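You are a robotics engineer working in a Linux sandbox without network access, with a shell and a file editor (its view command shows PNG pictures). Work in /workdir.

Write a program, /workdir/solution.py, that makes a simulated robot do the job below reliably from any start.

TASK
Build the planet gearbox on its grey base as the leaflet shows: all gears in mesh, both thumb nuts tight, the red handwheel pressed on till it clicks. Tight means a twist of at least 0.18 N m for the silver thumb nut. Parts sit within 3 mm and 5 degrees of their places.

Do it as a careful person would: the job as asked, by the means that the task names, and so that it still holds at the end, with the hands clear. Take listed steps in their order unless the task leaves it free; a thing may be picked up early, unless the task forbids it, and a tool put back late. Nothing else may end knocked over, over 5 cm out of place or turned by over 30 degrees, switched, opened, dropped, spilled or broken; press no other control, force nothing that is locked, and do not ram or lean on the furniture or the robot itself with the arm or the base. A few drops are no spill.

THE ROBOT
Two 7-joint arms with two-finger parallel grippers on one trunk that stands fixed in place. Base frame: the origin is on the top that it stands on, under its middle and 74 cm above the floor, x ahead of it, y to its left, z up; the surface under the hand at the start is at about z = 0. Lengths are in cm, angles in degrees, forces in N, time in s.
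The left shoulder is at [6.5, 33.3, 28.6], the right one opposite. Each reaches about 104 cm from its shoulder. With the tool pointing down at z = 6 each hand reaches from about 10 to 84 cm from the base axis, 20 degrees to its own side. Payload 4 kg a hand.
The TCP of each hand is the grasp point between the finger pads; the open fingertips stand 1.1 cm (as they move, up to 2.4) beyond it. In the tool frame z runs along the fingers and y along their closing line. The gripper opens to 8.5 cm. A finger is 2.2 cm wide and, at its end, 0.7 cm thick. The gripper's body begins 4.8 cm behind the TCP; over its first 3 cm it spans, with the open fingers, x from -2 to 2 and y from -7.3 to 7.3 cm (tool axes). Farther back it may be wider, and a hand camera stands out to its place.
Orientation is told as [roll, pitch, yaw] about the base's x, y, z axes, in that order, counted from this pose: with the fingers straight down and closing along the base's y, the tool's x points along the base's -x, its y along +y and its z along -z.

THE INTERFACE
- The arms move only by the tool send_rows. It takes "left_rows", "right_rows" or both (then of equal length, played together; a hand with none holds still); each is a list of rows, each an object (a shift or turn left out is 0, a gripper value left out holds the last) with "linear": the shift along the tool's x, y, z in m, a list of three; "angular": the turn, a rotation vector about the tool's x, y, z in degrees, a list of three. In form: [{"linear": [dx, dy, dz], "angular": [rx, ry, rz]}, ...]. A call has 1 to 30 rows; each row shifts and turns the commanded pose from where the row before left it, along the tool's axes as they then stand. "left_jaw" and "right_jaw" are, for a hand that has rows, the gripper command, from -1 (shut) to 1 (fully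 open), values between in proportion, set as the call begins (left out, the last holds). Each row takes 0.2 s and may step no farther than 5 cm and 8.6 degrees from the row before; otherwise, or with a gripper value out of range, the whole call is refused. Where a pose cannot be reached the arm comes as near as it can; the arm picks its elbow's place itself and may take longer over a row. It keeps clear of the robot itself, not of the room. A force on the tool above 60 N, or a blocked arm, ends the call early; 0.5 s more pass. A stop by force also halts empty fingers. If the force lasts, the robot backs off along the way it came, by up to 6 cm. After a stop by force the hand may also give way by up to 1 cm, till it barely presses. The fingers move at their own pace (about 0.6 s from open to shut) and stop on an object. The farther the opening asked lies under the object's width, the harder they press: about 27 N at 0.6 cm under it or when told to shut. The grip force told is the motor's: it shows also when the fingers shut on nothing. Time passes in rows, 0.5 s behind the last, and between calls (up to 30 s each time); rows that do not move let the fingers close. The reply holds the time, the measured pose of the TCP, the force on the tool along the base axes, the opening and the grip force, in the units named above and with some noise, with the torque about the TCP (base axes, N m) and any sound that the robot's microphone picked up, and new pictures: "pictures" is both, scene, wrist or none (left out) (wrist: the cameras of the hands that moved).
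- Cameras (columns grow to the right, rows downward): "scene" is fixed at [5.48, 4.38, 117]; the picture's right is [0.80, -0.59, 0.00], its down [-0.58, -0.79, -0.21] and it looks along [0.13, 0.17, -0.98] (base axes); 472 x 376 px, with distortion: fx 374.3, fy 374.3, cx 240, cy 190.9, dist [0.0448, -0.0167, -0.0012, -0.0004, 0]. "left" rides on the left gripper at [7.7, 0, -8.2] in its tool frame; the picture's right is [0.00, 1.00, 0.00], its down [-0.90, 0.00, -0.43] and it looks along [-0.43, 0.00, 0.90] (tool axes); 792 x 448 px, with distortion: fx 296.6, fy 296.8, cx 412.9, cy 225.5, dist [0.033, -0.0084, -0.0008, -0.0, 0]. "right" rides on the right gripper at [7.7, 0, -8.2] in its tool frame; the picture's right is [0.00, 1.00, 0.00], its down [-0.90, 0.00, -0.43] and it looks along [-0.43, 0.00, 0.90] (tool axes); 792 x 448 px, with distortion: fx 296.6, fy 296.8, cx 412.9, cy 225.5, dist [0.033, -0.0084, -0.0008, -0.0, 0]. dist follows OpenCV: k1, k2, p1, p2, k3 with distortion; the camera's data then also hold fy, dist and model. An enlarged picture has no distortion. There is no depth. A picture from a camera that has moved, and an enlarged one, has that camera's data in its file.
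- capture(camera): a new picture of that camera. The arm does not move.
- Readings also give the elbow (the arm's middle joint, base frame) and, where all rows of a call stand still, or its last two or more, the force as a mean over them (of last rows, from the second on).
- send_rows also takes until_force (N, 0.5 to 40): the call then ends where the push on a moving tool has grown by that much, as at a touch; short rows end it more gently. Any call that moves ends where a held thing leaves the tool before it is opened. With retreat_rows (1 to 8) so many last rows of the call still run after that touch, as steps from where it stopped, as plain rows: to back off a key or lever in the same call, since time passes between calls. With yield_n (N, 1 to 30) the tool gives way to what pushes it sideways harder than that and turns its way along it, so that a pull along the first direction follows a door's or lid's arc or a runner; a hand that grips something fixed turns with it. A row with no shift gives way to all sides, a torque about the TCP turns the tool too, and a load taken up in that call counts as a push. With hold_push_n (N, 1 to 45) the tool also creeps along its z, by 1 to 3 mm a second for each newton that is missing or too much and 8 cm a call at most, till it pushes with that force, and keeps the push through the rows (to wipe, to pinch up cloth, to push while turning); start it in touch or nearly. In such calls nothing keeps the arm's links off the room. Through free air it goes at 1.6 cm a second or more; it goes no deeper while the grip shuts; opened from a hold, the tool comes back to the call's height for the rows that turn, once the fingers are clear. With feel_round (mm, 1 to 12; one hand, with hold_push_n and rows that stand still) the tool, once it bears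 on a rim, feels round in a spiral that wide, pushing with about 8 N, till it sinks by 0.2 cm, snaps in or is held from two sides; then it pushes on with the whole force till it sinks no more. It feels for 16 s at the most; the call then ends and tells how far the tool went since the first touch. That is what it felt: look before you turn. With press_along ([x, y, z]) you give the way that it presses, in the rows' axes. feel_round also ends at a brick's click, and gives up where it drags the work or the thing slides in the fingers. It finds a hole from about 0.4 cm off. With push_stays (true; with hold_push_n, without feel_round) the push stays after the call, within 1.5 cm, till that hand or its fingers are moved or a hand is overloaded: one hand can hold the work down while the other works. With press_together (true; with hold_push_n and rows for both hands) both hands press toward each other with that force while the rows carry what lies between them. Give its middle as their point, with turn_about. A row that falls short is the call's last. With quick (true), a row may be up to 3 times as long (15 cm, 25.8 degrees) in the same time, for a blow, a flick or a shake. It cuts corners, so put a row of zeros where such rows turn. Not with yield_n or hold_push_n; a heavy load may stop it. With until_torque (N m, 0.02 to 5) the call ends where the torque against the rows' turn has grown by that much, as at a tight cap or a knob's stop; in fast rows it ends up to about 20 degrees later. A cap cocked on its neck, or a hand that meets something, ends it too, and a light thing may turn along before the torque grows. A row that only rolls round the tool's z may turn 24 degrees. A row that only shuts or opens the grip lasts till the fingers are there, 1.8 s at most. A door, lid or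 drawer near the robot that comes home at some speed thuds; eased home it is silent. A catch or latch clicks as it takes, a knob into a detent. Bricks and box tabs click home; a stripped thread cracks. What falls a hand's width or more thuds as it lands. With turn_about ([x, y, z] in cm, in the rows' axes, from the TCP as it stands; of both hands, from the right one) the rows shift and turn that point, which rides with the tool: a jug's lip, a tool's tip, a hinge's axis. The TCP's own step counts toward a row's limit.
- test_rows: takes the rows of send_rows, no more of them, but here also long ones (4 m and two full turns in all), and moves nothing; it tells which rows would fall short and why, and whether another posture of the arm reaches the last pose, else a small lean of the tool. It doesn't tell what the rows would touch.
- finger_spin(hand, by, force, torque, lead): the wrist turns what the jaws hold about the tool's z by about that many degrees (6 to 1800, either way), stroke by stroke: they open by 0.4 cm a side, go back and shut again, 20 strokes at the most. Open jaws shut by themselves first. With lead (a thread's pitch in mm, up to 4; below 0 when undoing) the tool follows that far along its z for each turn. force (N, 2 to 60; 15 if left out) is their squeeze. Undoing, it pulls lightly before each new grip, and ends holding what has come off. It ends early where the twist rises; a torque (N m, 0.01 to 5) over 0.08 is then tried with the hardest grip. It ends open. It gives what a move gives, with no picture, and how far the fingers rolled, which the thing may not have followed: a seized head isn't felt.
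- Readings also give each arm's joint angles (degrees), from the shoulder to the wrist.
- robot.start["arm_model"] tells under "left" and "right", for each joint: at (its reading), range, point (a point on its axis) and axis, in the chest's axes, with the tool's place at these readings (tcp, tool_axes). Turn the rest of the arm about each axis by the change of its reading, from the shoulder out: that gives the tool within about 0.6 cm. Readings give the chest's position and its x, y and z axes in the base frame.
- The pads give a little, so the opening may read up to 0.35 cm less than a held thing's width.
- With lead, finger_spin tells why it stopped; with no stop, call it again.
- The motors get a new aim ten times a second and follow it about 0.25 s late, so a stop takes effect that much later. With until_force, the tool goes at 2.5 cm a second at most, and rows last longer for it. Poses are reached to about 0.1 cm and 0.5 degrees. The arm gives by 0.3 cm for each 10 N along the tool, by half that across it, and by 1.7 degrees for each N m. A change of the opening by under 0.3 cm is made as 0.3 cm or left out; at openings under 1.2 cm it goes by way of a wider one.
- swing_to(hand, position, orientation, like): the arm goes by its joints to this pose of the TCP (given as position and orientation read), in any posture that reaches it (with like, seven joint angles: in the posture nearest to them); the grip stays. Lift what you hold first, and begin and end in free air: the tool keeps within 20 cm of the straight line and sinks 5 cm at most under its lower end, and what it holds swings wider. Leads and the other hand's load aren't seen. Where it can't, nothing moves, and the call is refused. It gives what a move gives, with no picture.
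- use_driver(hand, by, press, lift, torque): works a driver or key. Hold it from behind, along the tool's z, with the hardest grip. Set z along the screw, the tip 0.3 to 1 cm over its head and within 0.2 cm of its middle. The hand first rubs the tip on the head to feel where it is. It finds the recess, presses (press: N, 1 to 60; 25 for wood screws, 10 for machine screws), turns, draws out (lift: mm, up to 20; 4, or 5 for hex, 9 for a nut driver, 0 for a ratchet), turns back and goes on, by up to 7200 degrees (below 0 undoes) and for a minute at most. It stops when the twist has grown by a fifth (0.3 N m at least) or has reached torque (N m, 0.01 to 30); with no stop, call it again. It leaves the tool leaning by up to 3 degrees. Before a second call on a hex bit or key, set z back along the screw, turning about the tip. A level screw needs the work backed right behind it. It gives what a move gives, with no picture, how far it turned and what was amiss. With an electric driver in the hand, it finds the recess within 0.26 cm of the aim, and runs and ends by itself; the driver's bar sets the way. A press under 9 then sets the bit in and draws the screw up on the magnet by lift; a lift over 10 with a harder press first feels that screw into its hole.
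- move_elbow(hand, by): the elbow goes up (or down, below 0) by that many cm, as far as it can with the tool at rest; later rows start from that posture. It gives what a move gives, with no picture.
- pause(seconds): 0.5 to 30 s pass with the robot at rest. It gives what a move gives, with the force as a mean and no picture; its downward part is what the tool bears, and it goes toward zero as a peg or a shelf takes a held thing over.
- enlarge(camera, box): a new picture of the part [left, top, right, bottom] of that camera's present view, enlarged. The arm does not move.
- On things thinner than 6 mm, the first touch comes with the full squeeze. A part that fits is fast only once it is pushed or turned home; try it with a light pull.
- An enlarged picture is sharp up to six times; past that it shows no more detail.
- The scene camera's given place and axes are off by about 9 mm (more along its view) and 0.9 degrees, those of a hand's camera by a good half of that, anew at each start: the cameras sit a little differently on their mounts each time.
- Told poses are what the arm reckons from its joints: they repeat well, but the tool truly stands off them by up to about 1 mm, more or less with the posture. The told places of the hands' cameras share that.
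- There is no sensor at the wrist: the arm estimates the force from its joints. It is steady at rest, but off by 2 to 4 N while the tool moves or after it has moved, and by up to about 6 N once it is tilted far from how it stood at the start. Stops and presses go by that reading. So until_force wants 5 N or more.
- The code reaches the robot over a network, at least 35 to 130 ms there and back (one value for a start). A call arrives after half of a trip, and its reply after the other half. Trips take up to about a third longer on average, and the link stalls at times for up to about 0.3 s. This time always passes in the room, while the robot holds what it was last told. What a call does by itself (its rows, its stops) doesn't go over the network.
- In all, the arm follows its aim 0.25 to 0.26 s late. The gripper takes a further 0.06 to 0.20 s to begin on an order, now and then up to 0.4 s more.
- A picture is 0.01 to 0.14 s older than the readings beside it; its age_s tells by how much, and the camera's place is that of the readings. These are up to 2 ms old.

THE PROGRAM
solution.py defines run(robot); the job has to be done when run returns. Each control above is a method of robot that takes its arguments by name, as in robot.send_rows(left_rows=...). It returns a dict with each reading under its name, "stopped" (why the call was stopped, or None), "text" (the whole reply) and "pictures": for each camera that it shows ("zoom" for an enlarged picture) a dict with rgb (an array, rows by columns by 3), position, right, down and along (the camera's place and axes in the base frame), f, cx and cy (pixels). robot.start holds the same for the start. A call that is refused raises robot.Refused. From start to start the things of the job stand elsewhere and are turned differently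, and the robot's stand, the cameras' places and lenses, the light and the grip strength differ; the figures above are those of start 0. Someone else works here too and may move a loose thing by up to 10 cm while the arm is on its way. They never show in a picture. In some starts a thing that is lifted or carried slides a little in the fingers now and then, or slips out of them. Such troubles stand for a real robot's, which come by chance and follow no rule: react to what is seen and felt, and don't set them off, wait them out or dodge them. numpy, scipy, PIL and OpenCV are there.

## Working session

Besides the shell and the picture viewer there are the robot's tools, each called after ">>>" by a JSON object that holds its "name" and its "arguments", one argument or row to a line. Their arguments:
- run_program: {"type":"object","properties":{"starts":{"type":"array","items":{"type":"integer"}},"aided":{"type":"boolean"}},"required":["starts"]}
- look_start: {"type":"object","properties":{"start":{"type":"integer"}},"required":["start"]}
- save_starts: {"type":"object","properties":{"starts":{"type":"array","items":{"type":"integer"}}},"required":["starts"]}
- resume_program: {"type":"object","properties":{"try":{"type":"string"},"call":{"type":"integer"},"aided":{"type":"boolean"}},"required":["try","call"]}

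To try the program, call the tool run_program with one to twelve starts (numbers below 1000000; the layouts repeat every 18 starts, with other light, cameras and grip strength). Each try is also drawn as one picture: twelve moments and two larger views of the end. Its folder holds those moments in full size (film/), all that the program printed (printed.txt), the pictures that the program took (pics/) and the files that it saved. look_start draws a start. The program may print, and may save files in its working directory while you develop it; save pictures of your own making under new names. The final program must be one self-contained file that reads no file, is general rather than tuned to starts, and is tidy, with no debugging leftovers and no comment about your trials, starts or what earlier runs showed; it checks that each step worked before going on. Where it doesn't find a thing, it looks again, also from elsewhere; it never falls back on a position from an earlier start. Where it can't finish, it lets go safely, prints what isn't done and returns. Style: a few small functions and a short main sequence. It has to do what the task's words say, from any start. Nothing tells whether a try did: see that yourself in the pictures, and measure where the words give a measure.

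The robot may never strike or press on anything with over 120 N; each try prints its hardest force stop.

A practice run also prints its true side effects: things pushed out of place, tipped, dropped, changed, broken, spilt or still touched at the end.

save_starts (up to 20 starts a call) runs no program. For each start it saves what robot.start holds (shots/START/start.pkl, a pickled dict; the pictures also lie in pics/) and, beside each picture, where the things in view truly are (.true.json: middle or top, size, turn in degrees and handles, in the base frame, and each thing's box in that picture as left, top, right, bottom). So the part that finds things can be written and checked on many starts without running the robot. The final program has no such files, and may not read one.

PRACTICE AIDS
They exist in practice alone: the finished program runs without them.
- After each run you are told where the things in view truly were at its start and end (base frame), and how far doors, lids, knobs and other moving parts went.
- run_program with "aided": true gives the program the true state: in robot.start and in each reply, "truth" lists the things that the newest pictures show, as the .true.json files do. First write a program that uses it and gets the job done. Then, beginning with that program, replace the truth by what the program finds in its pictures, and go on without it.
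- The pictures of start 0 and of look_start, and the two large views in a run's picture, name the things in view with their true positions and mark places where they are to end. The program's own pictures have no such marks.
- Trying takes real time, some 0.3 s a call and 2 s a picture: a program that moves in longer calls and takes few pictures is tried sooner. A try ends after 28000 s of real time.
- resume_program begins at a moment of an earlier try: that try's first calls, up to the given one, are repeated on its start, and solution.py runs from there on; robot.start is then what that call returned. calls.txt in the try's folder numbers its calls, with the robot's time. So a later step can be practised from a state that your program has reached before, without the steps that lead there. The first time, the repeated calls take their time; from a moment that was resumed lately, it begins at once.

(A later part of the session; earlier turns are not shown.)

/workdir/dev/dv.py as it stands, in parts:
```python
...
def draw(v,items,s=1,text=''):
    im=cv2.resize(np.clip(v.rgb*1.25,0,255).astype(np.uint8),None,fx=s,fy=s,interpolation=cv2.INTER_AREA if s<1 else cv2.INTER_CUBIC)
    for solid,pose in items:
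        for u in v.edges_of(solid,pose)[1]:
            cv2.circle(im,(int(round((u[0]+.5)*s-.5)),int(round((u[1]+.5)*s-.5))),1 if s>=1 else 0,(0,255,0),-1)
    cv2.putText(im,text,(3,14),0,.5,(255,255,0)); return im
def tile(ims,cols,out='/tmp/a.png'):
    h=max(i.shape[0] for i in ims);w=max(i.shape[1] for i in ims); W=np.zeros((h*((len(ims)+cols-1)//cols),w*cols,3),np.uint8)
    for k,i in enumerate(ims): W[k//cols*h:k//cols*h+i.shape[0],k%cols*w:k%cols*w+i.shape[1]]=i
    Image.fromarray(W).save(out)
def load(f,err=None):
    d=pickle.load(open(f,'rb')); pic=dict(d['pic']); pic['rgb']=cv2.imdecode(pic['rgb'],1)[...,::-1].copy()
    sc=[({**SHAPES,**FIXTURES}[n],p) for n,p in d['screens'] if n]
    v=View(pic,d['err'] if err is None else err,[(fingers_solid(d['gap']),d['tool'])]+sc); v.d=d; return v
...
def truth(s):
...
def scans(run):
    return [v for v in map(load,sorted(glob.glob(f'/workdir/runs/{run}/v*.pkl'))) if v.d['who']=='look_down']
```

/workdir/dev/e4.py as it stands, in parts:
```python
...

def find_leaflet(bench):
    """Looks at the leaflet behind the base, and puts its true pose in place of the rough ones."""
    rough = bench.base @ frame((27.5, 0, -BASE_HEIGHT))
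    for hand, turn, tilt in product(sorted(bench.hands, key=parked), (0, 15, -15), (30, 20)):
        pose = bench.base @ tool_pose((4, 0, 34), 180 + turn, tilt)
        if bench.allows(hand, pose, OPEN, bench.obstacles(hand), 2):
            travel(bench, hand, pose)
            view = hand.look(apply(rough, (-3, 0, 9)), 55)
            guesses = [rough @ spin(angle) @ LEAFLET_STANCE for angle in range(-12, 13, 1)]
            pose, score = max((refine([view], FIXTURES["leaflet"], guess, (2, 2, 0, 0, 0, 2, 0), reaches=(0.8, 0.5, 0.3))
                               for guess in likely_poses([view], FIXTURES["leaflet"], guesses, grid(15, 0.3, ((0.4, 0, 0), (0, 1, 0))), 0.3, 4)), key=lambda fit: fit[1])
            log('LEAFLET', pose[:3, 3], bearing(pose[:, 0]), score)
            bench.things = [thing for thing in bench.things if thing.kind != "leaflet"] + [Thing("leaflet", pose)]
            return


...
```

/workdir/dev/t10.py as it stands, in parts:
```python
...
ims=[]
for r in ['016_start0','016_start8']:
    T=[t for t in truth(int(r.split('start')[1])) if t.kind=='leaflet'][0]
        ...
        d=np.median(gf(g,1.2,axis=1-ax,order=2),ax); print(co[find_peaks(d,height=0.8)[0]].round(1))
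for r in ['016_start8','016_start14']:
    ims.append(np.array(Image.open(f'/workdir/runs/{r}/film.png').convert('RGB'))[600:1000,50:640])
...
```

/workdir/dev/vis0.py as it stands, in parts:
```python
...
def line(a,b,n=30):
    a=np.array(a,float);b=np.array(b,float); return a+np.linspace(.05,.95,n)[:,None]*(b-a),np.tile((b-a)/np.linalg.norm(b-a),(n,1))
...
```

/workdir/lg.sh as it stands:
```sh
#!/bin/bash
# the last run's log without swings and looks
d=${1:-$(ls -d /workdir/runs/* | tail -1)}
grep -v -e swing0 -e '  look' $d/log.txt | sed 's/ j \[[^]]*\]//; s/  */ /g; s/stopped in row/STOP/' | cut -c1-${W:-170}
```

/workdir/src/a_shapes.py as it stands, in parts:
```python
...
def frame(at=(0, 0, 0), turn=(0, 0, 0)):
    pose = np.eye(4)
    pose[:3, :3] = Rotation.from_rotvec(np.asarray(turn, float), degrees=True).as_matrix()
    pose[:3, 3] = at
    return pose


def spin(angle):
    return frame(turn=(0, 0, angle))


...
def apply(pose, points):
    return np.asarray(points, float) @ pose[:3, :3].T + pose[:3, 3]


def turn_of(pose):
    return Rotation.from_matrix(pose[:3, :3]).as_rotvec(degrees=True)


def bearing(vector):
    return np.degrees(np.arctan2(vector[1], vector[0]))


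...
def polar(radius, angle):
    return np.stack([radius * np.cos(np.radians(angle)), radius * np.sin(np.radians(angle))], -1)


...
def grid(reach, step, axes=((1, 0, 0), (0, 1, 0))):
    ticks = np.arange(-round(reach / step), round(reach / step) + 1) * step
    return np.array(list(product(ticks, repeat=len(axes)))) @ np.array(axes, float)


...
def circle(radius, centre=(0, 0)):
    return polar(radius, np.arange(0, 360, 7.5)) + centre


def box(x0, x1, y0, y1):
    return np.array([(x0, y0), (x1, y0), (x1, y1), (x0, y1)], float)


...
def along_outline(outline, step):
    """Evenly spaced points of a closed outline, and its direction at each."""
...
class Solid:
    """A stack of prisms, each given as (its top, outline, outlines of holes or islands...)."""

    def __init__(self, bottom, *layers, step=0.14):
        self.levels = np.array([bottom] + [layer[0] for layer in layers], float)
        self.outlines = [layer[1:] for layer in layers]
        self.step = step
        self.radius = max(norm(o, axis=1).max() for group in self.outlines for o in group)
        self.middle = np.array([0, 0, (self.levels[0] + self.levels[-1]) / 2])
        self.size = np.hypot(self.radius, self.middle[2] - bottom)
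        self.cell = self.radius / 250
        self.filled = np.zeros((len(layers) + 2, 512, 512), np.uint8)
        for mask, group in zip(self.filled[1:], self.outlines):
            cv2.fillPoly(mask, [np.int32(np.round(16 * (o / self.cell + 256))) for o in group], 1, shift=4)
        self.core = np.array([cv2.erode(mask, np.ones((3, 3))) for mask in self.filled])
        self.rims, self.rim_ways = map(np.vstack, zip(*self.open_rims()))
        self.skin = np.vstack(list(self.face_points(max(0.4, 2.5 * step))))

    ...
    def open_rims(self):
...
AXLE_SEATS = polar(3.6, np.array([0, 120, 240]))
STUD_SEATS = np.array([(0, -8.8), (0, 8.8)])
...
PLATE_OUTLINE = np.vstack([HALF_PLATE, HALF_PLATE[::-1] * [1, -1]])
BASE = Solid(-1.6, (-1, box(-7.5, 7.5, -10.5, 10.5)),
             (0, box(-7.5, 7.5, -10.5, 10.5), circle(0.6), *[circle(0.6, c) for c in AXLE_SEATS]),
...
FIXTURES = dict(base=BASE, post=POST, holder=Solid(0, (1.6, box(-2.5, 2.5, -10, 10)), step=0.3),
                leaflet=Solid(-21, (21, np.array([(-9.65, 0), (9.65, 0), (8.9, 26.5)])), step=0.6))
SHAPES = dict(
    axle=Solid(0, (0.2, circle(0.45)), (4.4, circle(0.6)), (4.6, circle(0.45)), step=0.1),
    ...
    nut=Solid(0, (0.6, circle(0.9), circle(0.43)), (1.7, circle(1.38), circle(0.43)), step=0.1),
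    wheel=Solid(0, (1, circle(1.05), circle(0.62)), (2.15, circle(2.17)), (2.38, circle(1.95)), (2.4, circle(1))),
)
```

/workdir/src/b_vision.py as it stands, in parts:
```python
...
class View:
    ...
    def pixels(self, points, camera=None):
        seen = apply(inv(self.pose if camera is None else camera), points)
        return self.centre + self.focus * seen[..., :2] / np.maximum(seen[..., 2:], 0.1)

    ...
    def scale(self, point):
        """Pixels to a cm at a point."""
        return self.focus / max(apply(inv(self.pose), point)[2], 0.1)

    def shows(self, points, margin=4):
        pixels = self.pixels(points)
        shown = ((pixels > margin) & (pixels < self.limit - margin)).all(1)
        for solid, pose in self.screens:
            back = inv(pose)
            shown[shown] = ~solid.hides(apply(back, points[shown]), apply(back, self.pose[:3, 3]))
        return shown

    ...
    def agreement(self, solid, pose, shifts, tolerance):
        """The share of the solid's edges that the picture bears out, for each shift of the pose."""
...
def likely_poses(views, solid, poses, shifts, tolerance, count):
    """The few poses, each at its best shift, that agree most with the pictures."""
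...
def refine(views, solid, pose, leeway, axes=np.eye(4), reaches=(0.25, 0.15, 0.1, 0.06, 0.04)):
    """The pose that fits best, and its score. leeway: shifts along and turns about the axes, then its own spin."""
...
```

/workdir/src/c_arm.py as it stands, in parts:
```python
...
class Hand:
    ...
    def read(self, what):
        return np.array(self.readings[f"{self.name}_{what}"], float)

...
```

```bash
cd /workdir && W=330 ./lg.sh | head -70; cat runs/018_start1/printed.txt | head
```

```text
 #533 1059.3 l send_4 {'left_jaw': -1.0} [34.41, 3.62, 8.42] [2.9, 0.6, 3.9] F [-0.49, -0.67, 2.99] g 2.6 32.6 
 #534 1060.5 l send_10 {'until_torque': 0.25} [34.44, 3.62, 8.42] [2.9, 0.8, 1.9] F [-1.3, 0.2, 3.6] g 2.65 33.0 STOP 3 (left hand): the torque grew by the amount asked; the commanded pose is now the measured one {'stopped in row 3 (left hand)': 'the torque grew by the amount asked; the commanded pose is now the measured one'}
 turn [ 0.26 -0.44 -0.07] [2.9 0.8 1.9] STOP 3 (left hand): the torque grew by the amount asked; the commanded pose is now the measured one
 #535 1061.8 l send_4 [34.44, 3.62, 8.42] [2.8, 0.8, 2.0] F [-1.14, 0.13, 3.2] g 2.65 33.1 
 rest [ 0.11 -0.4 -0.16] [2.8 0.8 2. ] None
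 #536 1062.9 l send_10 {'until_torque': 0.25} [34.45, 3.63, 8.42] [2.6, 0.8, 1.2] F [-0.8, -0.4, 1.9] g 2.65 33.0 STOP 3 (left hand): the torque grew by the amount asked; the commanded pose is now the measured one {'stopped in row 3 (left hand)': 'the torque grew by the amount asked; the commanded pose is now the measured one'}
 turn [ 0.08 -0.32 -0.11] [2.6 0.8 1.2] STOP 3 (left hand): the torque grew by the amount asked; the commanded pose is now the measured one
 #537 1064.2 l send_4 [34.45, 3.63, 8.43] [2.5, 0.8, 1.3] F [-1.04, -0.13, 2.55] g 2.65 33.0 
 rest [-0.1 -0.28 -0.06] [2.5 0.8 1.3] None
 #538 1065.2 l send_10 {'until_torque': 0.25} [34.45, 3.63, 8.42] [2.4, 0.8, 0.8] F [0.1, -0.6, 2.3] g 2.65 33.3 STOP 2 (left hand): the torque grew by the amount asked; the commanded pose is now the measured one {'stopped in row 2 (left hand)': 'the torque grew by the amount asked; the commanded pose is now the measured one'}
 turn [ 0.11 -0.28 -0.17] [2.4 0.8 0.8] STOP 2 (left hand): the torque grew by the amount asked; the commanded pose is now the measured one
 #539 1066.5 l send_4 [34.45, 3.63, 8.42] [2.3, 0.8, 1.0] F [-0.1, -0.42, 2.54] g 2.65 33.0 
 rest [-0.11 -0.25 -0.04] [2.3 0.8 1. ] None
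 #540 1068.0 l send_4 {'left_jaw': -0.06} [34.45, 3.63, 8.42] [2.3, 0.8, 1.1] F [-0.11, -0.63, 2.12] g 4.0 0.1 
 open [ 0.13 -0.31 -0.08]
 #541 1079.5 l finge0 {'by': 360, 'lead': 1.25, 'torque': 0.3} [34.46, 3.66, 8.42] [1.8, 0.8, -1.0] F [0.25, -1.43, 1.66] g 3.92 0.1 the twist at the wrist rose to the torque asked for {'fingers rolled': 1.0, 'strokes': 2}
 spun 0.3 '9, 68.9]\nchest position: [0.01, 0.01, 28.59]\nchest axes: [[1.0, 0.0, 0.0], [0.0, 1.0, 0.0], [0.0, 0.0, 1.0]]\nfingers rolled: 1.0\nstrokes: 2\nstopped: the twist at the wrist rose to the torque asked for'
 #542 1123.2 l finge0 {'by': 360, 'lead': 1.25, 'torque': 0.5} [34.37, 3.66, 8.62] [1.6, 0.2, 15.4] F [0.09, -2.26, 1.0] g 3.96 0.1 the twist at the wrist rose to the torque asked for {'fingers rolled': 320.0, 'strokes': 4}
 spun 0.5 ' 68.9]\nchest position: [0.01, 0.01, 28.59]\nchest axes: [[1.0, 0.0, 0.0], [0.0, 1.0, 0.0], [0.0, 0.0, 1.0]]\nfingers rolled: 320.0\nstrokes: 4\nstopped: the twist at the wrist rose to the torque asked for'
 #543 1164.2 l finge0 {'by': 360, 'lead': 1.25, 'torque': 0.8} [34.35, 3.69, 8.75] [1.3, 0.1, 12.0] F [0.19, -3.0, 0.8] g 4.07 0.0 it turns too hard, or the strokes slip, at about 0.54 N m {'fingers rolled': 164.0, 'strokes': 6}
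 spun 0.8 '\nchest position: [0.01, 0.01, 28.59]\nchest axes: [[1.0, 0.0, 0.0], [0.0, 1.0, 0.0], [0.0, 0.0, 1.0]]\nfingers rolled: 164.0\nstrokes: 6\nstopped: it turns too hard, or the strokes slip, at about 0.54 N m'
 #544 1165.9 l send_4 {'left_jaw': 1.0} [34.35, 3.69, 8.74] [1.3, 0.1, 12.0] F [0.2, -3.01, 0.7] g 8.53 0.0 
 #545 1167.9 l send_7 [34.4, 3.71, 14.78] [1.3, 0.1, 12.0] F [-0.48, -1.08, 1.71] g 8.53 0.1 
 #546 1169.7 r send_4 {'right_jaw': 1.0} [27.0, -69.37, 47.93] [-0.1, 0.2, 120.1] F [-1.19, 0.56, -1.07] g 8.53 0.0 
MEASURE wheel [ 47.92 -26.05 0.07] [0.04 0.11 0. ] 0.65 moved [0.02 0.15 0.07]
PLAN wheel right [ 9.37 38.91 110.28 0.1 30.92 -5.72] 0.11543705278036322 5.9399999999999995 24.232066226100432
 #560 1195.3 r send_4 {'right_jaw': 0.4} [47.91, -26.19, 9.76] [0.2, 0.0, -171.2] F [-0.17, 0.06, -0.43] g 5.92 0.1 
 #562 1198.4 r send_7 {'until_force': 8} [47.91, -26.07, 3.94] [-0.2, 0.1, -165.1] F [-0.75, -0.24, 0.52] g 5.92 0.1 
 #563 1199.7 r send_4 {'until_force': 8} [47.95, -26.04, 3.45] [-0.2, 0.1, -165.1] F [-0.89, 0.09, 0.96] g 5.92 0.1 
 #564 1201.5 r send_4 {'right_jaw': -1.0} [47.97, -26.03, 3.44] [0.0, -0.2, -165.0] F [-0.37, -0.35, 2.29] g 4.2 32.9 
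 #565 1203.0 r send_5 [47.96, -26.03, 5.41] [0.0, -0.2, -165.0] F [-3.38, -0.31, -1.34] g 4.2 32.9 
LOADfree wheel [-0.11 -0.17 3.39] change [-0.07 -0.17 0.01] [0.98 0.57 0. ] 0.7
LOAD wheel [-0.03 -0.17 3.33] change [ 0. -0.18 -0.05] [1.36 0.17 0. ] 0.65
LOADfree wheel [-0.05 -0.09 3.36] change [-0.02 0.08 0.03] [ 0.28 0.54 -0.01] 0.7
LOAD wheel [-0.04 -0.1 3.36] change [-0.01 0.08 0.03] [ 0.3 0.49 -0.01] 0.7
 #573 1212.8 r send_5 [34.36, 12.63, 11.43] [1.4, 0.5, -119.7] F [-0.42, -0.82, 0.3] g 4.2 32.6 
 off [0.01 0.03 2.25] [ 0.25 -0.11 0.23]
 #574 1214.4 r send_4 [34.34, 12.63, 10.93] [1.8, 0.4, -120.1] F [-0.23, -0.53, 1.65] g 4.2 32.8 
 off [0.01 0.02 1.75] [-0.17 -0.12 -0.18]
 #575 1215.6 r send_3 [34.4, 12.56, 10.74] [1.7, 0.4, -120.1] F [-0.91, -0.69, 1.81] g 4.2 33.4 
 off [ 0.06 -0.05 1.56] [-0.07 -0.09 -0.18]
SAVE hover call 575
 #576 1218.5 r send_15 {'until_force': 6} [34.31, 12.63, 9.63] [1.7, 0.4, -119.6] F [-0.4, -0.8, 1.6] g 4.2 32.8 STOP 12 (right hand): the force on the tool changed by as much as was asked; the commanded pose now lies on the row's line, as far along as the tool got {'stopped in row 12 (right hand)': "the force on the tool change
 low [-0.03 0.02 0.45] [-0.07 -0.09 0.32] 
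SAVE wheel call 576
 #577 1220.7 r send_8 {'hold_push_n': 8} [34.35, 12.66, 9.61] [1.7, 0.4, -119.6] F [-1.28, -2.35, 7.17] g 4.2 33.0 
 push 8 0.4312036885353683 "turn about the tool's z of: [220.0, -220.0]\nchest position: [0.01, 0.01, 28.59]\nchest axes: [[1.0, 0.0, 0.0001], [0.0, 1.0, 0.0], [-0.0001, 0.0, 1.0]]"
 #578 1222.8 r send_8 {'hold_push_n': 15} [34.35, 12.67, 9.52] [1.7, 0.5, -119.6] F [-1.5, -3.36, 13.27] g 4.2 33.0 {'heard': 'snap'}
 push 15 0.3411784337417947 "'s z of: [220.0, -220.0]\nchest position: [0.01, 0.01, 28.59]\nchest axes: [[1.0, 0.0, 0.0002], [0.0, 1.0, 0.0001], [-0.0002, -0.0001, 1.0]]\nheard: snap"
 #579 1225.0 r send_8 {'hold_push_n': 22} [34.38, 12.68, 9.52] [1.4, 0.7, -119.6] F [-3.48, -6.51, 20.96] g 4.2 32.6 
 push 22 0.3411836098312131 "out the tool's z of: [220.0, -220.0]\nchest position: [-0.0, 0.01, 28.59]\nchest axes: [[1.0, 0.0, 0.0003], [0.0, 1.0, 0.0001], [-0.0003, -0.0001, 1.0]]"
 #580 1227.1 r send_8 {'hold_push_n': 30} [34.43, 12.75, 9.51] [1.2, 0.8, -119.5] F [-5.33, -8.63, 28.57] g 4.2 33.2 
 push 30 0.33125687642105817 "out the tool's z of: [220.0, -220.0]\nchest position: [-0.0, 0.01, 28.59]\nchest axes: [[1.0, 0.0, 0.0003], [0.0, 1.0, 0.0001], [-0.0003, -0.0001, 1.0]]"
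LOADfree wheel [-0.1 -0.08 3.36] change [-0.06 0.01 0. ] [-0.98 1.55 -0.05] 0.67
LOAD wheel [-0.07 -0.08 3.34] change [-0.03 0.01 -0.02] [-0.91 1.4 -0.05] 0.69
 #583 1230.3 r send_4 {'right_jaw': 0.21} [34.4, 12.73, 9.52] [1.2, 0.9, -119.5] F [-0.21, -1.37, -0.98] g 5.17 0.0 
 #584 1232.7 r send_9 [34.32, 12.59, 12.69] [1.5, 0.3, -119.5] F [-1.03, -1.72, 0.12] g 5.17 0.0 
```

```bash
cd /workdir && cat > dev/t11.py <<'EOF'
exec(open('/workdir/dev/dv.py').read())
ims=[]
for run,ks in (('016_start14',(4,6)),('016_start8',(7,))):
    vs=scans(run)
    for k in ks:
        v=vs[k]
        dx, dy = (cv2.Sobel(v.tones, -1, *order, scale=1 / 8) for order in ((1, 0), (0, 1)))
        e=np.sqrt((dx*dx+dy*dy).sum(2))
        ims+= [draw(v,[],0.8), cv2.resize(np.uint8(np.clip(e/0.04,0,1)*255)[...,None].repeat(3,2),None,fx=.8,fy=.8,interpolation=cv2.INTER_AREA)]
        print(v.rgb.shape, v.scale(v.d['point']), np.percentile(e,[25,50,75]))
tile(ims,2)
EOF
python3 dev/t11.py
```

```text
(447, 792, 3) 14.177801639766278 [0.01 0.01 0.03]
(447, 792, 3) 14.146552728359275 [0.01 0.01 0.02]
(447, 792, 3) 14.126356211207824 [0.01 0.01 0.02]
```

View /tmp/a.png

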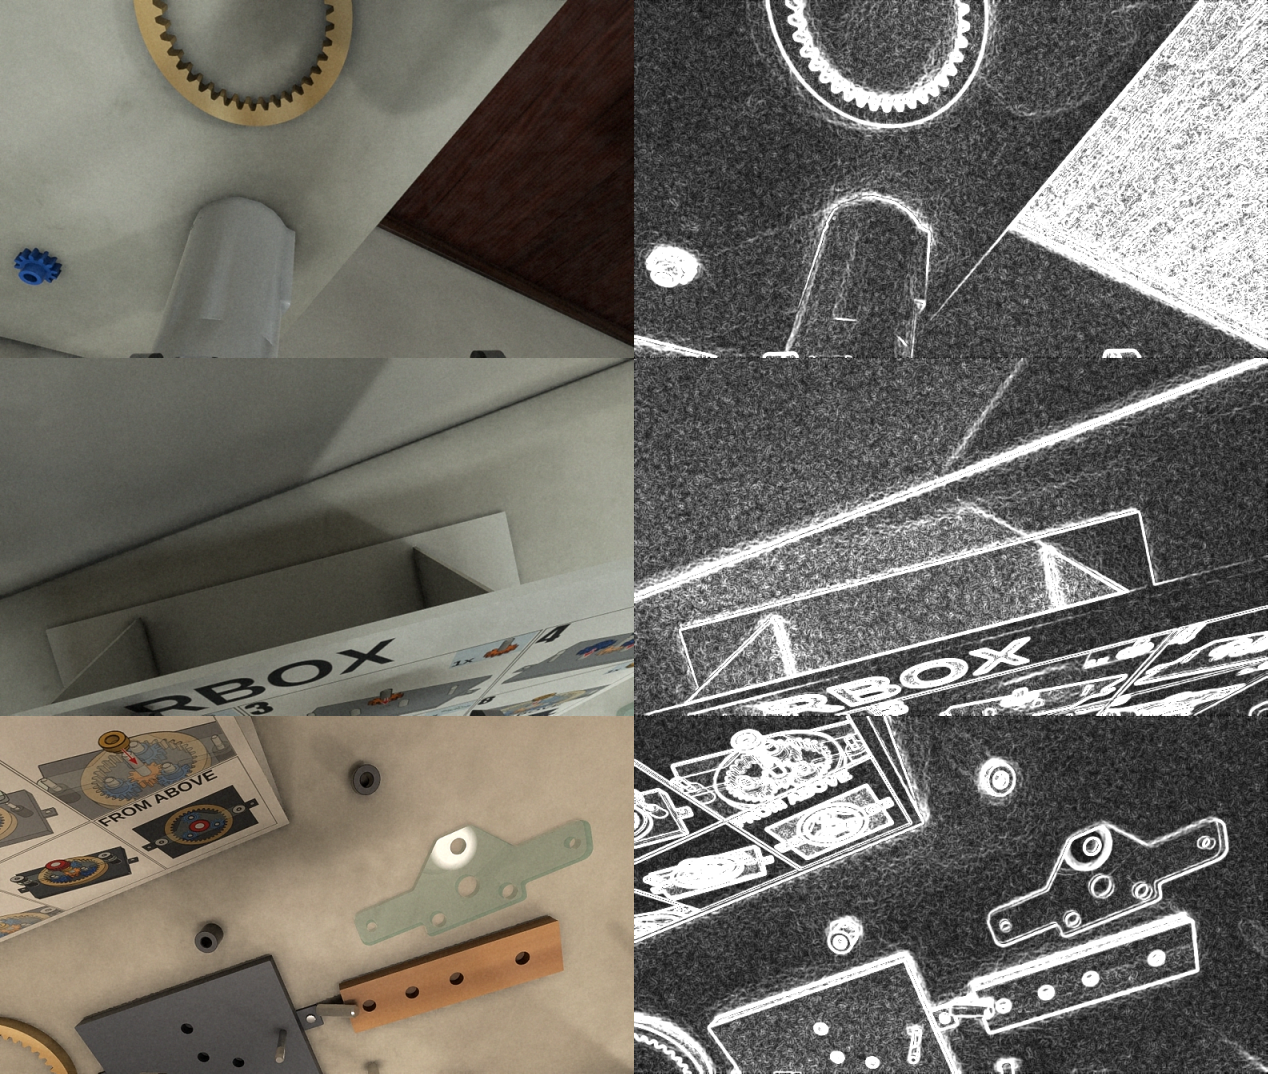

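```bash
cd /workdir && cat > dev/t12.py <<'EOF'
exec(open('/workdir/dev/dv.py').read())
ims=[]
for run in ('016_start8','016_start14','016_start0'):
    for f in sorted(glob.glob(f'/workdir/runs/{run}/v*.pkl')):
        v=load(f)
        if v.d['base'] is None or v.d['who'] not in('look_down','find_leaflet'): continue
        for y in (-12.5,12.5):
            p=apply(v.d['base'],[(0,y,-1)])
            if v.shows(p,70)[0]:
                u=v.pixels(p)[0].astype(int)
                ims.append(cv2.resize(v.rgb[u[1]-70:u[1]+70,u[0]-70:u[0]+70],None,fx=2.2,fy=2.2,interpolation=cv2.INTER_CUBIC))
                cv2.putText(ims[-1],f'{run[4:]} {y}',(3,14),0,.5,(255,255,0))
tile(ims[:12],4)
EOF
python3 dev/t12.py
```

```text
(no output)
```

View /tmp/a.png

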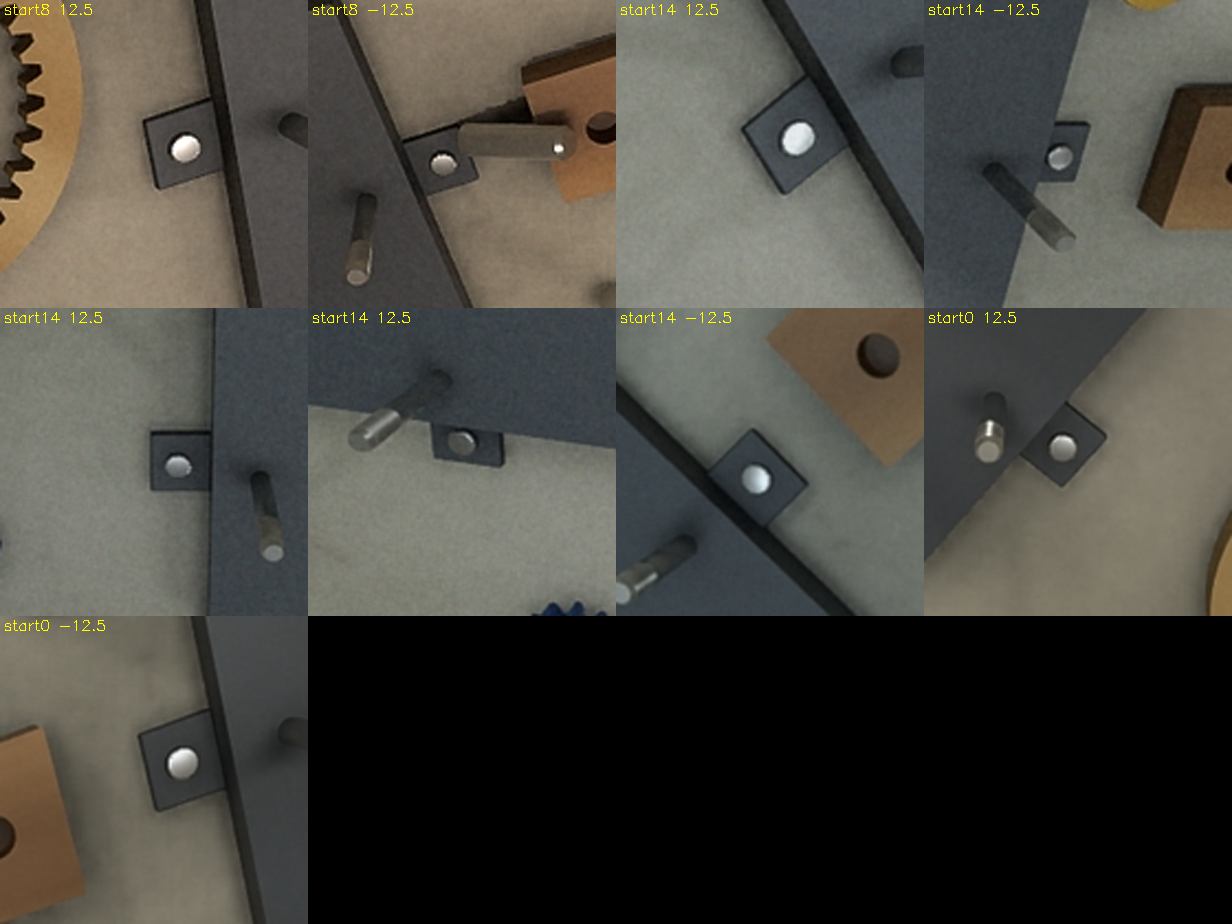

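```bash
cd /workdir && cat dev/t10.py && cat > dev/t12.py <<'EOF'
exec(open('/workdir/dev/dv.py').read())
ims=[]
def rect(v,pose,xs,ys,z):
    X,Y=np.meshgrid(xs,ys,indexing='ij')
    u=np.float32(v.pixels(apply(pose,np.dstack([X,Y,X*0+z]))))
    return cv2.remap(v.rgb,u[...,0],u[...,1],cv2.INTER_CUBIC)
for s in (8,14,0,5,7,12):
    for v in scans(f'016_start{s}'):
        p=apply(v.d['base'],[(0,-14,-1),(0,-36,-1)])
        if v.shows(p,20).all():
            g=[v.d['base']@frame((0,-25.5,-1.6))@spin(a) for a in range(-20,21,2)]
            pose,sc=refine([v],FIXTURES['holder'],likely_poses([v],FIXTURES['holder'],g,grid(3,.15),.2,1)[0],(1,1,0,0,0,0,5))
            print(s,(inv(v.d['base'])@pose)[:3,3],turn_of(pose),sc)
            im=rect(v,pose,np.arange(-3,3,.025),np.arange(-12,12,.025),1.6)
            for y in range(-12,12): cv2.line(im,(int((y+12)*40),0),(int((y+12)*40),20 if y%5 else 50),(0,255,0))
            ims.append(im); break
tile(ims[:3],1)
EOF
python3 dev/t12.py
```

```text
from dv import *
print([np.round(pickle.load(open(f'/workdir/shots/{s}/start.pkl','rb'))['pictures']['scene']['position']).astype(int).tolist() for s in range(18)])
ims=[]
for r in ['016_start0','016_start8']:
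    T=[t for t in truth(int(r.split('start')[1])) if t.kind=='leaflet'][0]
    v=load(f'/workdir/runs/{r}/v014.pkl')
    F=T.pose@frame(turn=(-90,0,0))@frame((-9.65,0,0))@pitch(-55)
    S=13; a=35-np.arange(37*S)/S; b=23-np.arange(46*S)/S
    P=np.stack(np.broadcast_arrays(a[:,None],b[None],0),-1)
    u=v.pixels(apply(F,P)).astype(np.float32); im=cv2.remap(v.rgb,u[...,0],u[...,1],cv2.INTER_CUBIC)
    for x in range(0,35,5): cv2.putText(im,str(x),(0,(35-x)*S+4),0,.4,(255,0,0)); cv2.line(im,(18,(35-x)*S),(26,(35-x)*S),(255,0,0))
    for y in range(-20,21,5): cv2.putText(im,str(y),((23-y)*S-8,10),0,.4,(255,0,0)); cv2.line(im,((23-y)*S,12),((23-y)*S,22),(255,0,0))
    ims.append(im)
    g=im.astype(float).mean(2); 
    from scipy.signal import find_peaks
    from scipy.ndimage import gaussian_filter1d as gf
    for ax,co in ((1,a),(0,b)):
        d=np.median(gf(g,1.2,axis=1-ax,order=2),ax); print(co[find_peaks(d,height=0.8)[0]].round(1))
for r in ['016_start8','016_start14']:
    ims.append(np.array(Image.open(f'/workdir/runs/{r}/film.png').convert('RGB'))[600:1000,50:640])
tile(ims,2)
8 [ -0.03 -25.48  -1.6 ] [-0.06  0.02 -0.08] 0.95958537
0 [  0.03 -25.51  -1.6 ] [-0.    0.05 -0.13] 1.0
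5 [ -0.02 -25.57  -1.6 ] [-0.03  0.01  0.28] 0.99408287
7 [  0.52 -26.85  -1.6 ] [0.01 0.01 1.06] 1.0
12 [ -0.06 -25.48  -1.6 ] [-0.02 -0.02  0.11] 0.9957627
```

View /tmp/a.png

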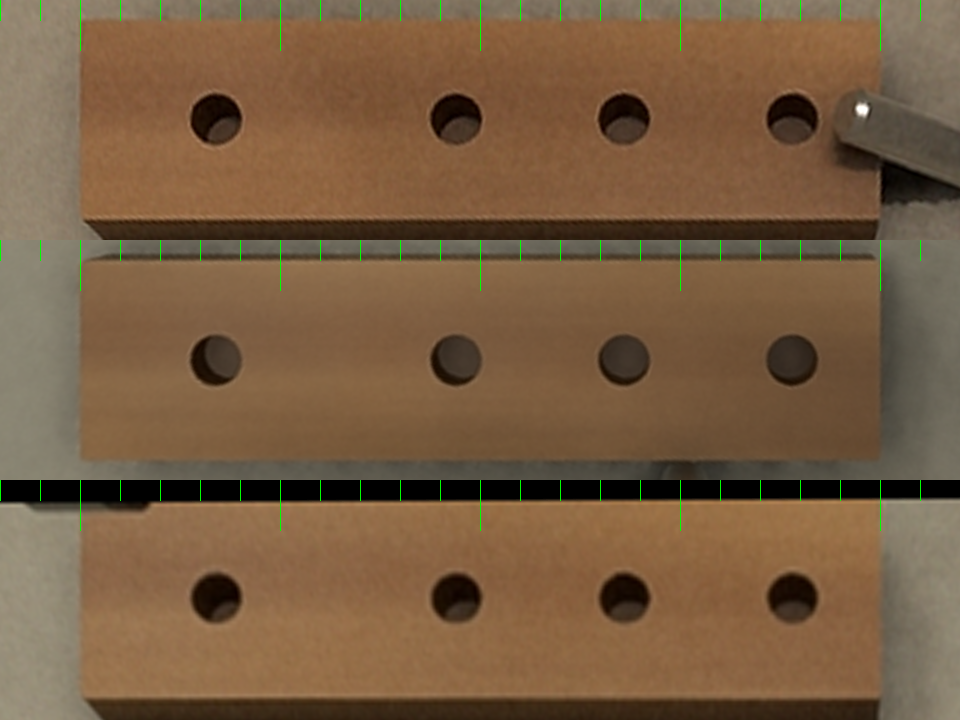

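```bash
cd /workdir && python3 - <<'EOF'
s=open('src/a_shapes.py').read()
s=s.replace('''    def __init__(self, bottom, *layers, step=0.14):
''','''    def __init__(self, bottom, *layers, step=0.14, lines=()):
''')
s=s.replace('''        self.rims, self.rim_ways = map(np.vstack, zip(*self.open_rims()))
''','''        self.rims, self.rim_ways = map(np.vstack, zip(*self.open_rims(), *[along_outline(line, 2 * step) for line in lines]))
''')
s=s.replace('''(its top, outline, outlines of holes or islands...)."""''','''(its top, outline, outlines of holes or islands...), and lines printed on it."""''')
i=s.index('BASE = Solid('); j=s.index('SHAPES = dict(')
s=s[:i]+'''BASE_END = np.array([(7.5, 10.5), (1, 10.5), (1, 12.5), (-1, 12.5), (-1, 10.5), (-7.5, 10.5)])
BASE = Solid(-1.6, (-1.3, np.vstack([BASE_END, -BASE_END])), (-1, box(-7.5, 7.5, -10.5, 10.5)),
             (0, box(-7.5, 7.5, -10.5, 10.5), circle(0.6), *[circle(0.6, c) for c in AXLE_SEATS]),
             (4.55, *[circle(0.39, c) for c in STUD_SEATS]), (4.7, *[circle(0.3, c) for c in STUD_SEATS]), step=0.3)
BASE_HEIGHT = 1.6
POST = Solid(0, (50, circle(5.5)), step=0.8)
LEAFLET_LINES = [np.c_[polar(np.array(slope), 55) - (9.65, 0), across] for slope, across in
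                 [((s, s), (-20.3, 20.3)) for s in (0.9, 9.5, 18.5, 27.8)] + [((0.9, 27.8), (y, y)) for y in (-20.3, -10.2, 0, 10.2, 20.3)]]
LEAFLET = Solid(-21, (21, np.array([(-9.65, 0), (9.65, 0), (8.9, 26.5)])), step=0.6, lines=LEAFLET_LINES)
FIXTURES = dict(base=BASE, post=POST, leaflet=LEAFLET)
'''+s[j:]
s=s.replace('''(2.4, circle(1))),
)''','''(2.4, circle(1))),
    holder=Solid(0, (1.6, box(-2.5, 2.5, -10, 10), *[circle(0.65, (0, y)) for y in (-6.6, -0.6, 3.6, 7.8)]), step=0.3),
)''')
open('src/a_shapes.py','w').write(s)
EOF
cat > dev/t13.py <<'EOF'
exec(open('/workdir/dev/dv.py').read())
ST=frame(turn=(90,0,0)); ims=[]
for r in ['015_start11']+[f'016_start{s}' for s in (0,5,7,8,12,14)]:
    T=[t for t in truth(int(r.split('start')[1])) if t.kind=='leaflet'][0]
    v=[v for v in map(load,sorted(glob.glob(f'/workdir/runs/{r}/v01[3-6].pkl'))) if v.d['who']=='find_leaflet'][0]
    rough=v.d['base']@frame((27.5,0,-1.6)); t=time.time()
    guesses=[rough@spin(a)@ST for a in range(-12,13)]
    fits=sorted((refine([v],LEAFLET,g,(2,2,0,0,0,2,0),reaches=(.8,.5,.3)) for g in likely_poses([v],LEAFLET,guesses,grid(15,.3,((.4,0,0),(0,1,0))),.3,4)),key=lambda f:-f[1])
    pose,sc=fits[0]
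    p2,s2=refine([v],LEAFLET,pose,(2,2,2,2,2,2,0),reaches=(.5,.3,.2,.2))
    print(r,(pose-T.pose)[:3,3],round(bearing(pose[:,0])-bearing(T.pose[:,0]),1),round(sc,2),'free',(p2-T.pose)[:3,3],turn_of(p2@inv(T.pose)),round(s2,2),round(time.time()-t,1))
    ims.append(draw(v,[(LEAFLET,pose)],.8))
tile(ims[1:5],2)
EOF
python3 dev/t13.py
```

```text
015_start11 [-0.14  0.29  0.01] 0.0 0.62 free [ 0.14  0.31 -0.05] [ 0.54 -0.88  0.77] 0.62 1.4
016_start0 [-0.17 -0.2  -0.03] -0.0 0.66 free [-0.07 -0.2  -0.1 ] [ 0.13 -0.26  0.02] 0.63 1.3
016_start5 [ 0.53  1.91 -0.03] -1.0 0.57 free [ 0.76  1.84 -0.12] [-0.41 -1.18 -1.03] 0.56 1.3
016_start7 [-0.46 -0.18 -0.02] -2.7 0.58 free [-0.32 -0.18  0.13] [-0.24 -0.43 -3.03] 0.62 1.4
016_start8 [0.13 1.09 0.03] 0.5 0.62 free [0.14 1.   0.06] [-0.38 -0.1   0.23] 0.6 1.3
016_start12 [-0.01 -0.35 -0.01] -0.6 0.63 free [ 0.04 -0.32  0.06] [-0.06 -0.36 -0.32] 0.67 1.3
016_start14 [0.51 2.7  0.02] -0.3 0.6 free [0.53 2.66 0.05] [ 0.05 -0.36 -0.21] 0.6 1.4
```

View /tmp/a.png

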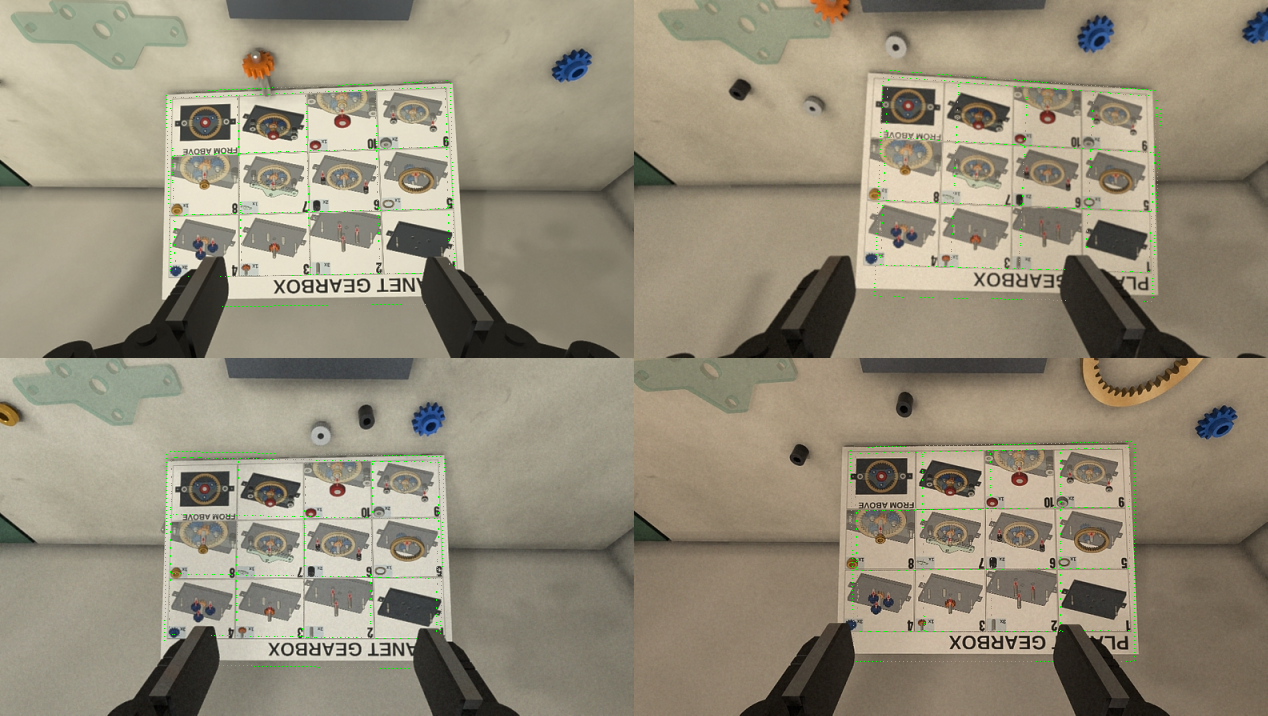

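```bash
cd /workdir && cat > dev/t13.py <<'EOF'
exec(open('/workdir/dev/dv.py').read())
ST=frame(turn=(90,0,0)); ims=[]
OUT=Solid(-21,(21,np.array([(-9.65,0),(9.65,0),(8.9,26.5)])),step=.6)
OUT2=Solid(-21,(21,np.array([(-9.65,0),(9.65,0),(8.5,25.9)])),step=.6)
HALO=Solid(-21.8,(21.8,np.array([(-10.2,-.8),(10.2,-.8),(9.3,27.2)])),step=.6)
for r in ['015_start11']+[f'016_start{s}' for s in (0,5,7,8,12,14)]:
    T=[t for t in truth(int(r.split('start')[1])) if t.kind=='leaflet'][0]
    v=[v for v in map(load,sorted(glob.glob(f'/workdir/runs/{r}/v01[3-6].pkl'))) if v.d['who']=='find_leaflet'][0]
    line=r
    for S,h in ((LEAFLET,0),(OUT2,0),(LEAFLET,1),(OUT2,1)):
        rough=v.d['base']@frame((27.5,0,-1.6)); t=time.time()
        best=(-9,None); sh=grid(3,.15)
        for y in range(-12,13,4):
            for a in range(-10,11):
                g=rough@frame((0,y,0))@spin(a)@ST
                sc=v.agreement(S,g,sh,.2)-(v.agreement(HALO,g,sh,.2) if h else 0)
                if sc.max()>best[0]: best=(sc.max(),frame(sh[sc.argmax()])@g)
        pose=best[1]
        line+=f' | {(pose-T.pose)[:2,3]} {bearing(pose[:,0])-bearing(T.pose[:,0]):.1f} {best[0]:.2f}'
    print(line,round(time.time()-t,1))
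EOF
python3 dev/t13.py
```

```text
015_start11 | [ 0.44 -0.14] 2.1 0.90 | [-0.31  0.31] -0.9 0.95 | [  0.45 -10.34] 1.1 0.55 | [-0.46 -0.89] -0.9 0.58 2.5
016_start0 | [-0.35 -0.37] -1.1 0.87 | [ 0.25 -0.37] -0.1 0.93 | [ 0.08 -9.97] 0.9 0.49 | [-0.95  1.43] 0.9 0.62 2.5
016_start5 | [0.13 0.61] 0.4 0.85 | [0.43 0.31] 1.4 0.90 | [-0.17 -1.64] -1.6 0.36 | [-0.47 -1.34] -0.6 0.52 2.4
016_start7 | [0.05 0.23] -1.1 0.92 | [-0.39 -0.27] -0.1 0.98 | [  0.33 -10.77] 1.9 0.45 | [-1.6   0.53] -5.1 0.50 2.5
016_start8 | [-0.22  0.27] 1.0 0.91 | [0.53 0.42] -0.0 0.98 | [ -0.38 -10.13] -0.0 0.48 | [-0.82  2.07] -0.0 0.50 2.4
016_start12 | [ 0.49 -0.5 ] -1.1 0.89 | [-0.41 -0.65] -0.1 0.97 | [ -0.73 -10.25] 0.9 0.52 | [-0.56 -1.1 ] -0.1 0.55 2.4
016_start14 | [0.47 0.98] 2.9 0.74 | [0.46 1.63] 2.9 0.84 | [2.42 1.43] 11.9 0.28 | [ 0.46 -2.57] -2.1 0.33 2.3
```

```bash
cd /workdir && cat > dev/t13.py <<'EOF'
exec(open('/workdir/dev/dv.py').read())
ST=frame(turn=(90,0,0)); ims=[]
S=Solid(-21,(21,np.array([(-9.65,0),(9.65,0),(8.5,25.9)])),step=.6)
for r in ['015_start11']+[f'016_start{s}' for s in (0,5,7,8,12,14)]:
    T=[t for t in truth(int(r.split('start')[1])) if t.kind=='leaflet'][0]
    v=[v for v in map(load,sorted(glob.glob(f'/workdir/runs/{r}/v01[3-6].pkl'))) if v.d['who']=='find_leaflet'][0]
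    rough=v.d['base']@frame((27.5,0,-1.6)); t=time.time()
    G=[rough@frame((0,y,0))@spin(a)@ST for y in range(-12,13,3) for a in range(-10,11)]
    fits=sorted((refine([v],S,g,(1,1,0,0,0,1,0),reaches=(.3,.3)) for g in likely_poses([v],S,G,grid(3,.15),.2,6)),key=lambda f:-f[1])
    pose,sc=fits[0]
    print(r,(pose-T.pose)[:2,3],round(bearing(pose[:,0])-bearing(T.pose[:,0]),1),np.round([f[1] for f in fits],2),(inv(v.d['base'])@T.pose)[:2,3])
    if '14' in r: ims+=[draw(v,[(S,pose)],.8),draw(v,[(S,T.pose)],.8)]
tile(ims,2)
EOF
python3 dev/t13.py
```

```text
015_start11 [0.08 0.4 ] -2.7 [0.55 0.53 0.52 0.5  0.5  0.41] [28.11  3.39]
016_start0 [ 0.25 -0.32] -0.0 [0.61 0.5  0.48 0.47 0.41 0.39] [26.65 -1.13]
016_start5 [0.26 0.54] -0.1 [0.59 0.56 0.47 0.47 0.45 0.45] [26.32  8.43]
016_start7 [ 0.05 -0.46] 0.8 [0.6  0.58 0.53 0.51 0.45 0.44] [28.34 -1.83]
016_start8 [0.33 0.4 ] -0.2 [0.64 0.56 0.54 0.52 0.52 0.49] [26.97  4.78]
016_start12 [-0.4  -0.76] 1.3 [0.58 0.5  0.5  0.47 0.41 0.38] [28.06 -1.45]
016_start14 [0.56 2.8 ] -0.3 [0.57 0.57 0.53 0.47 0.46 0.44] [24.04  8.01]
```

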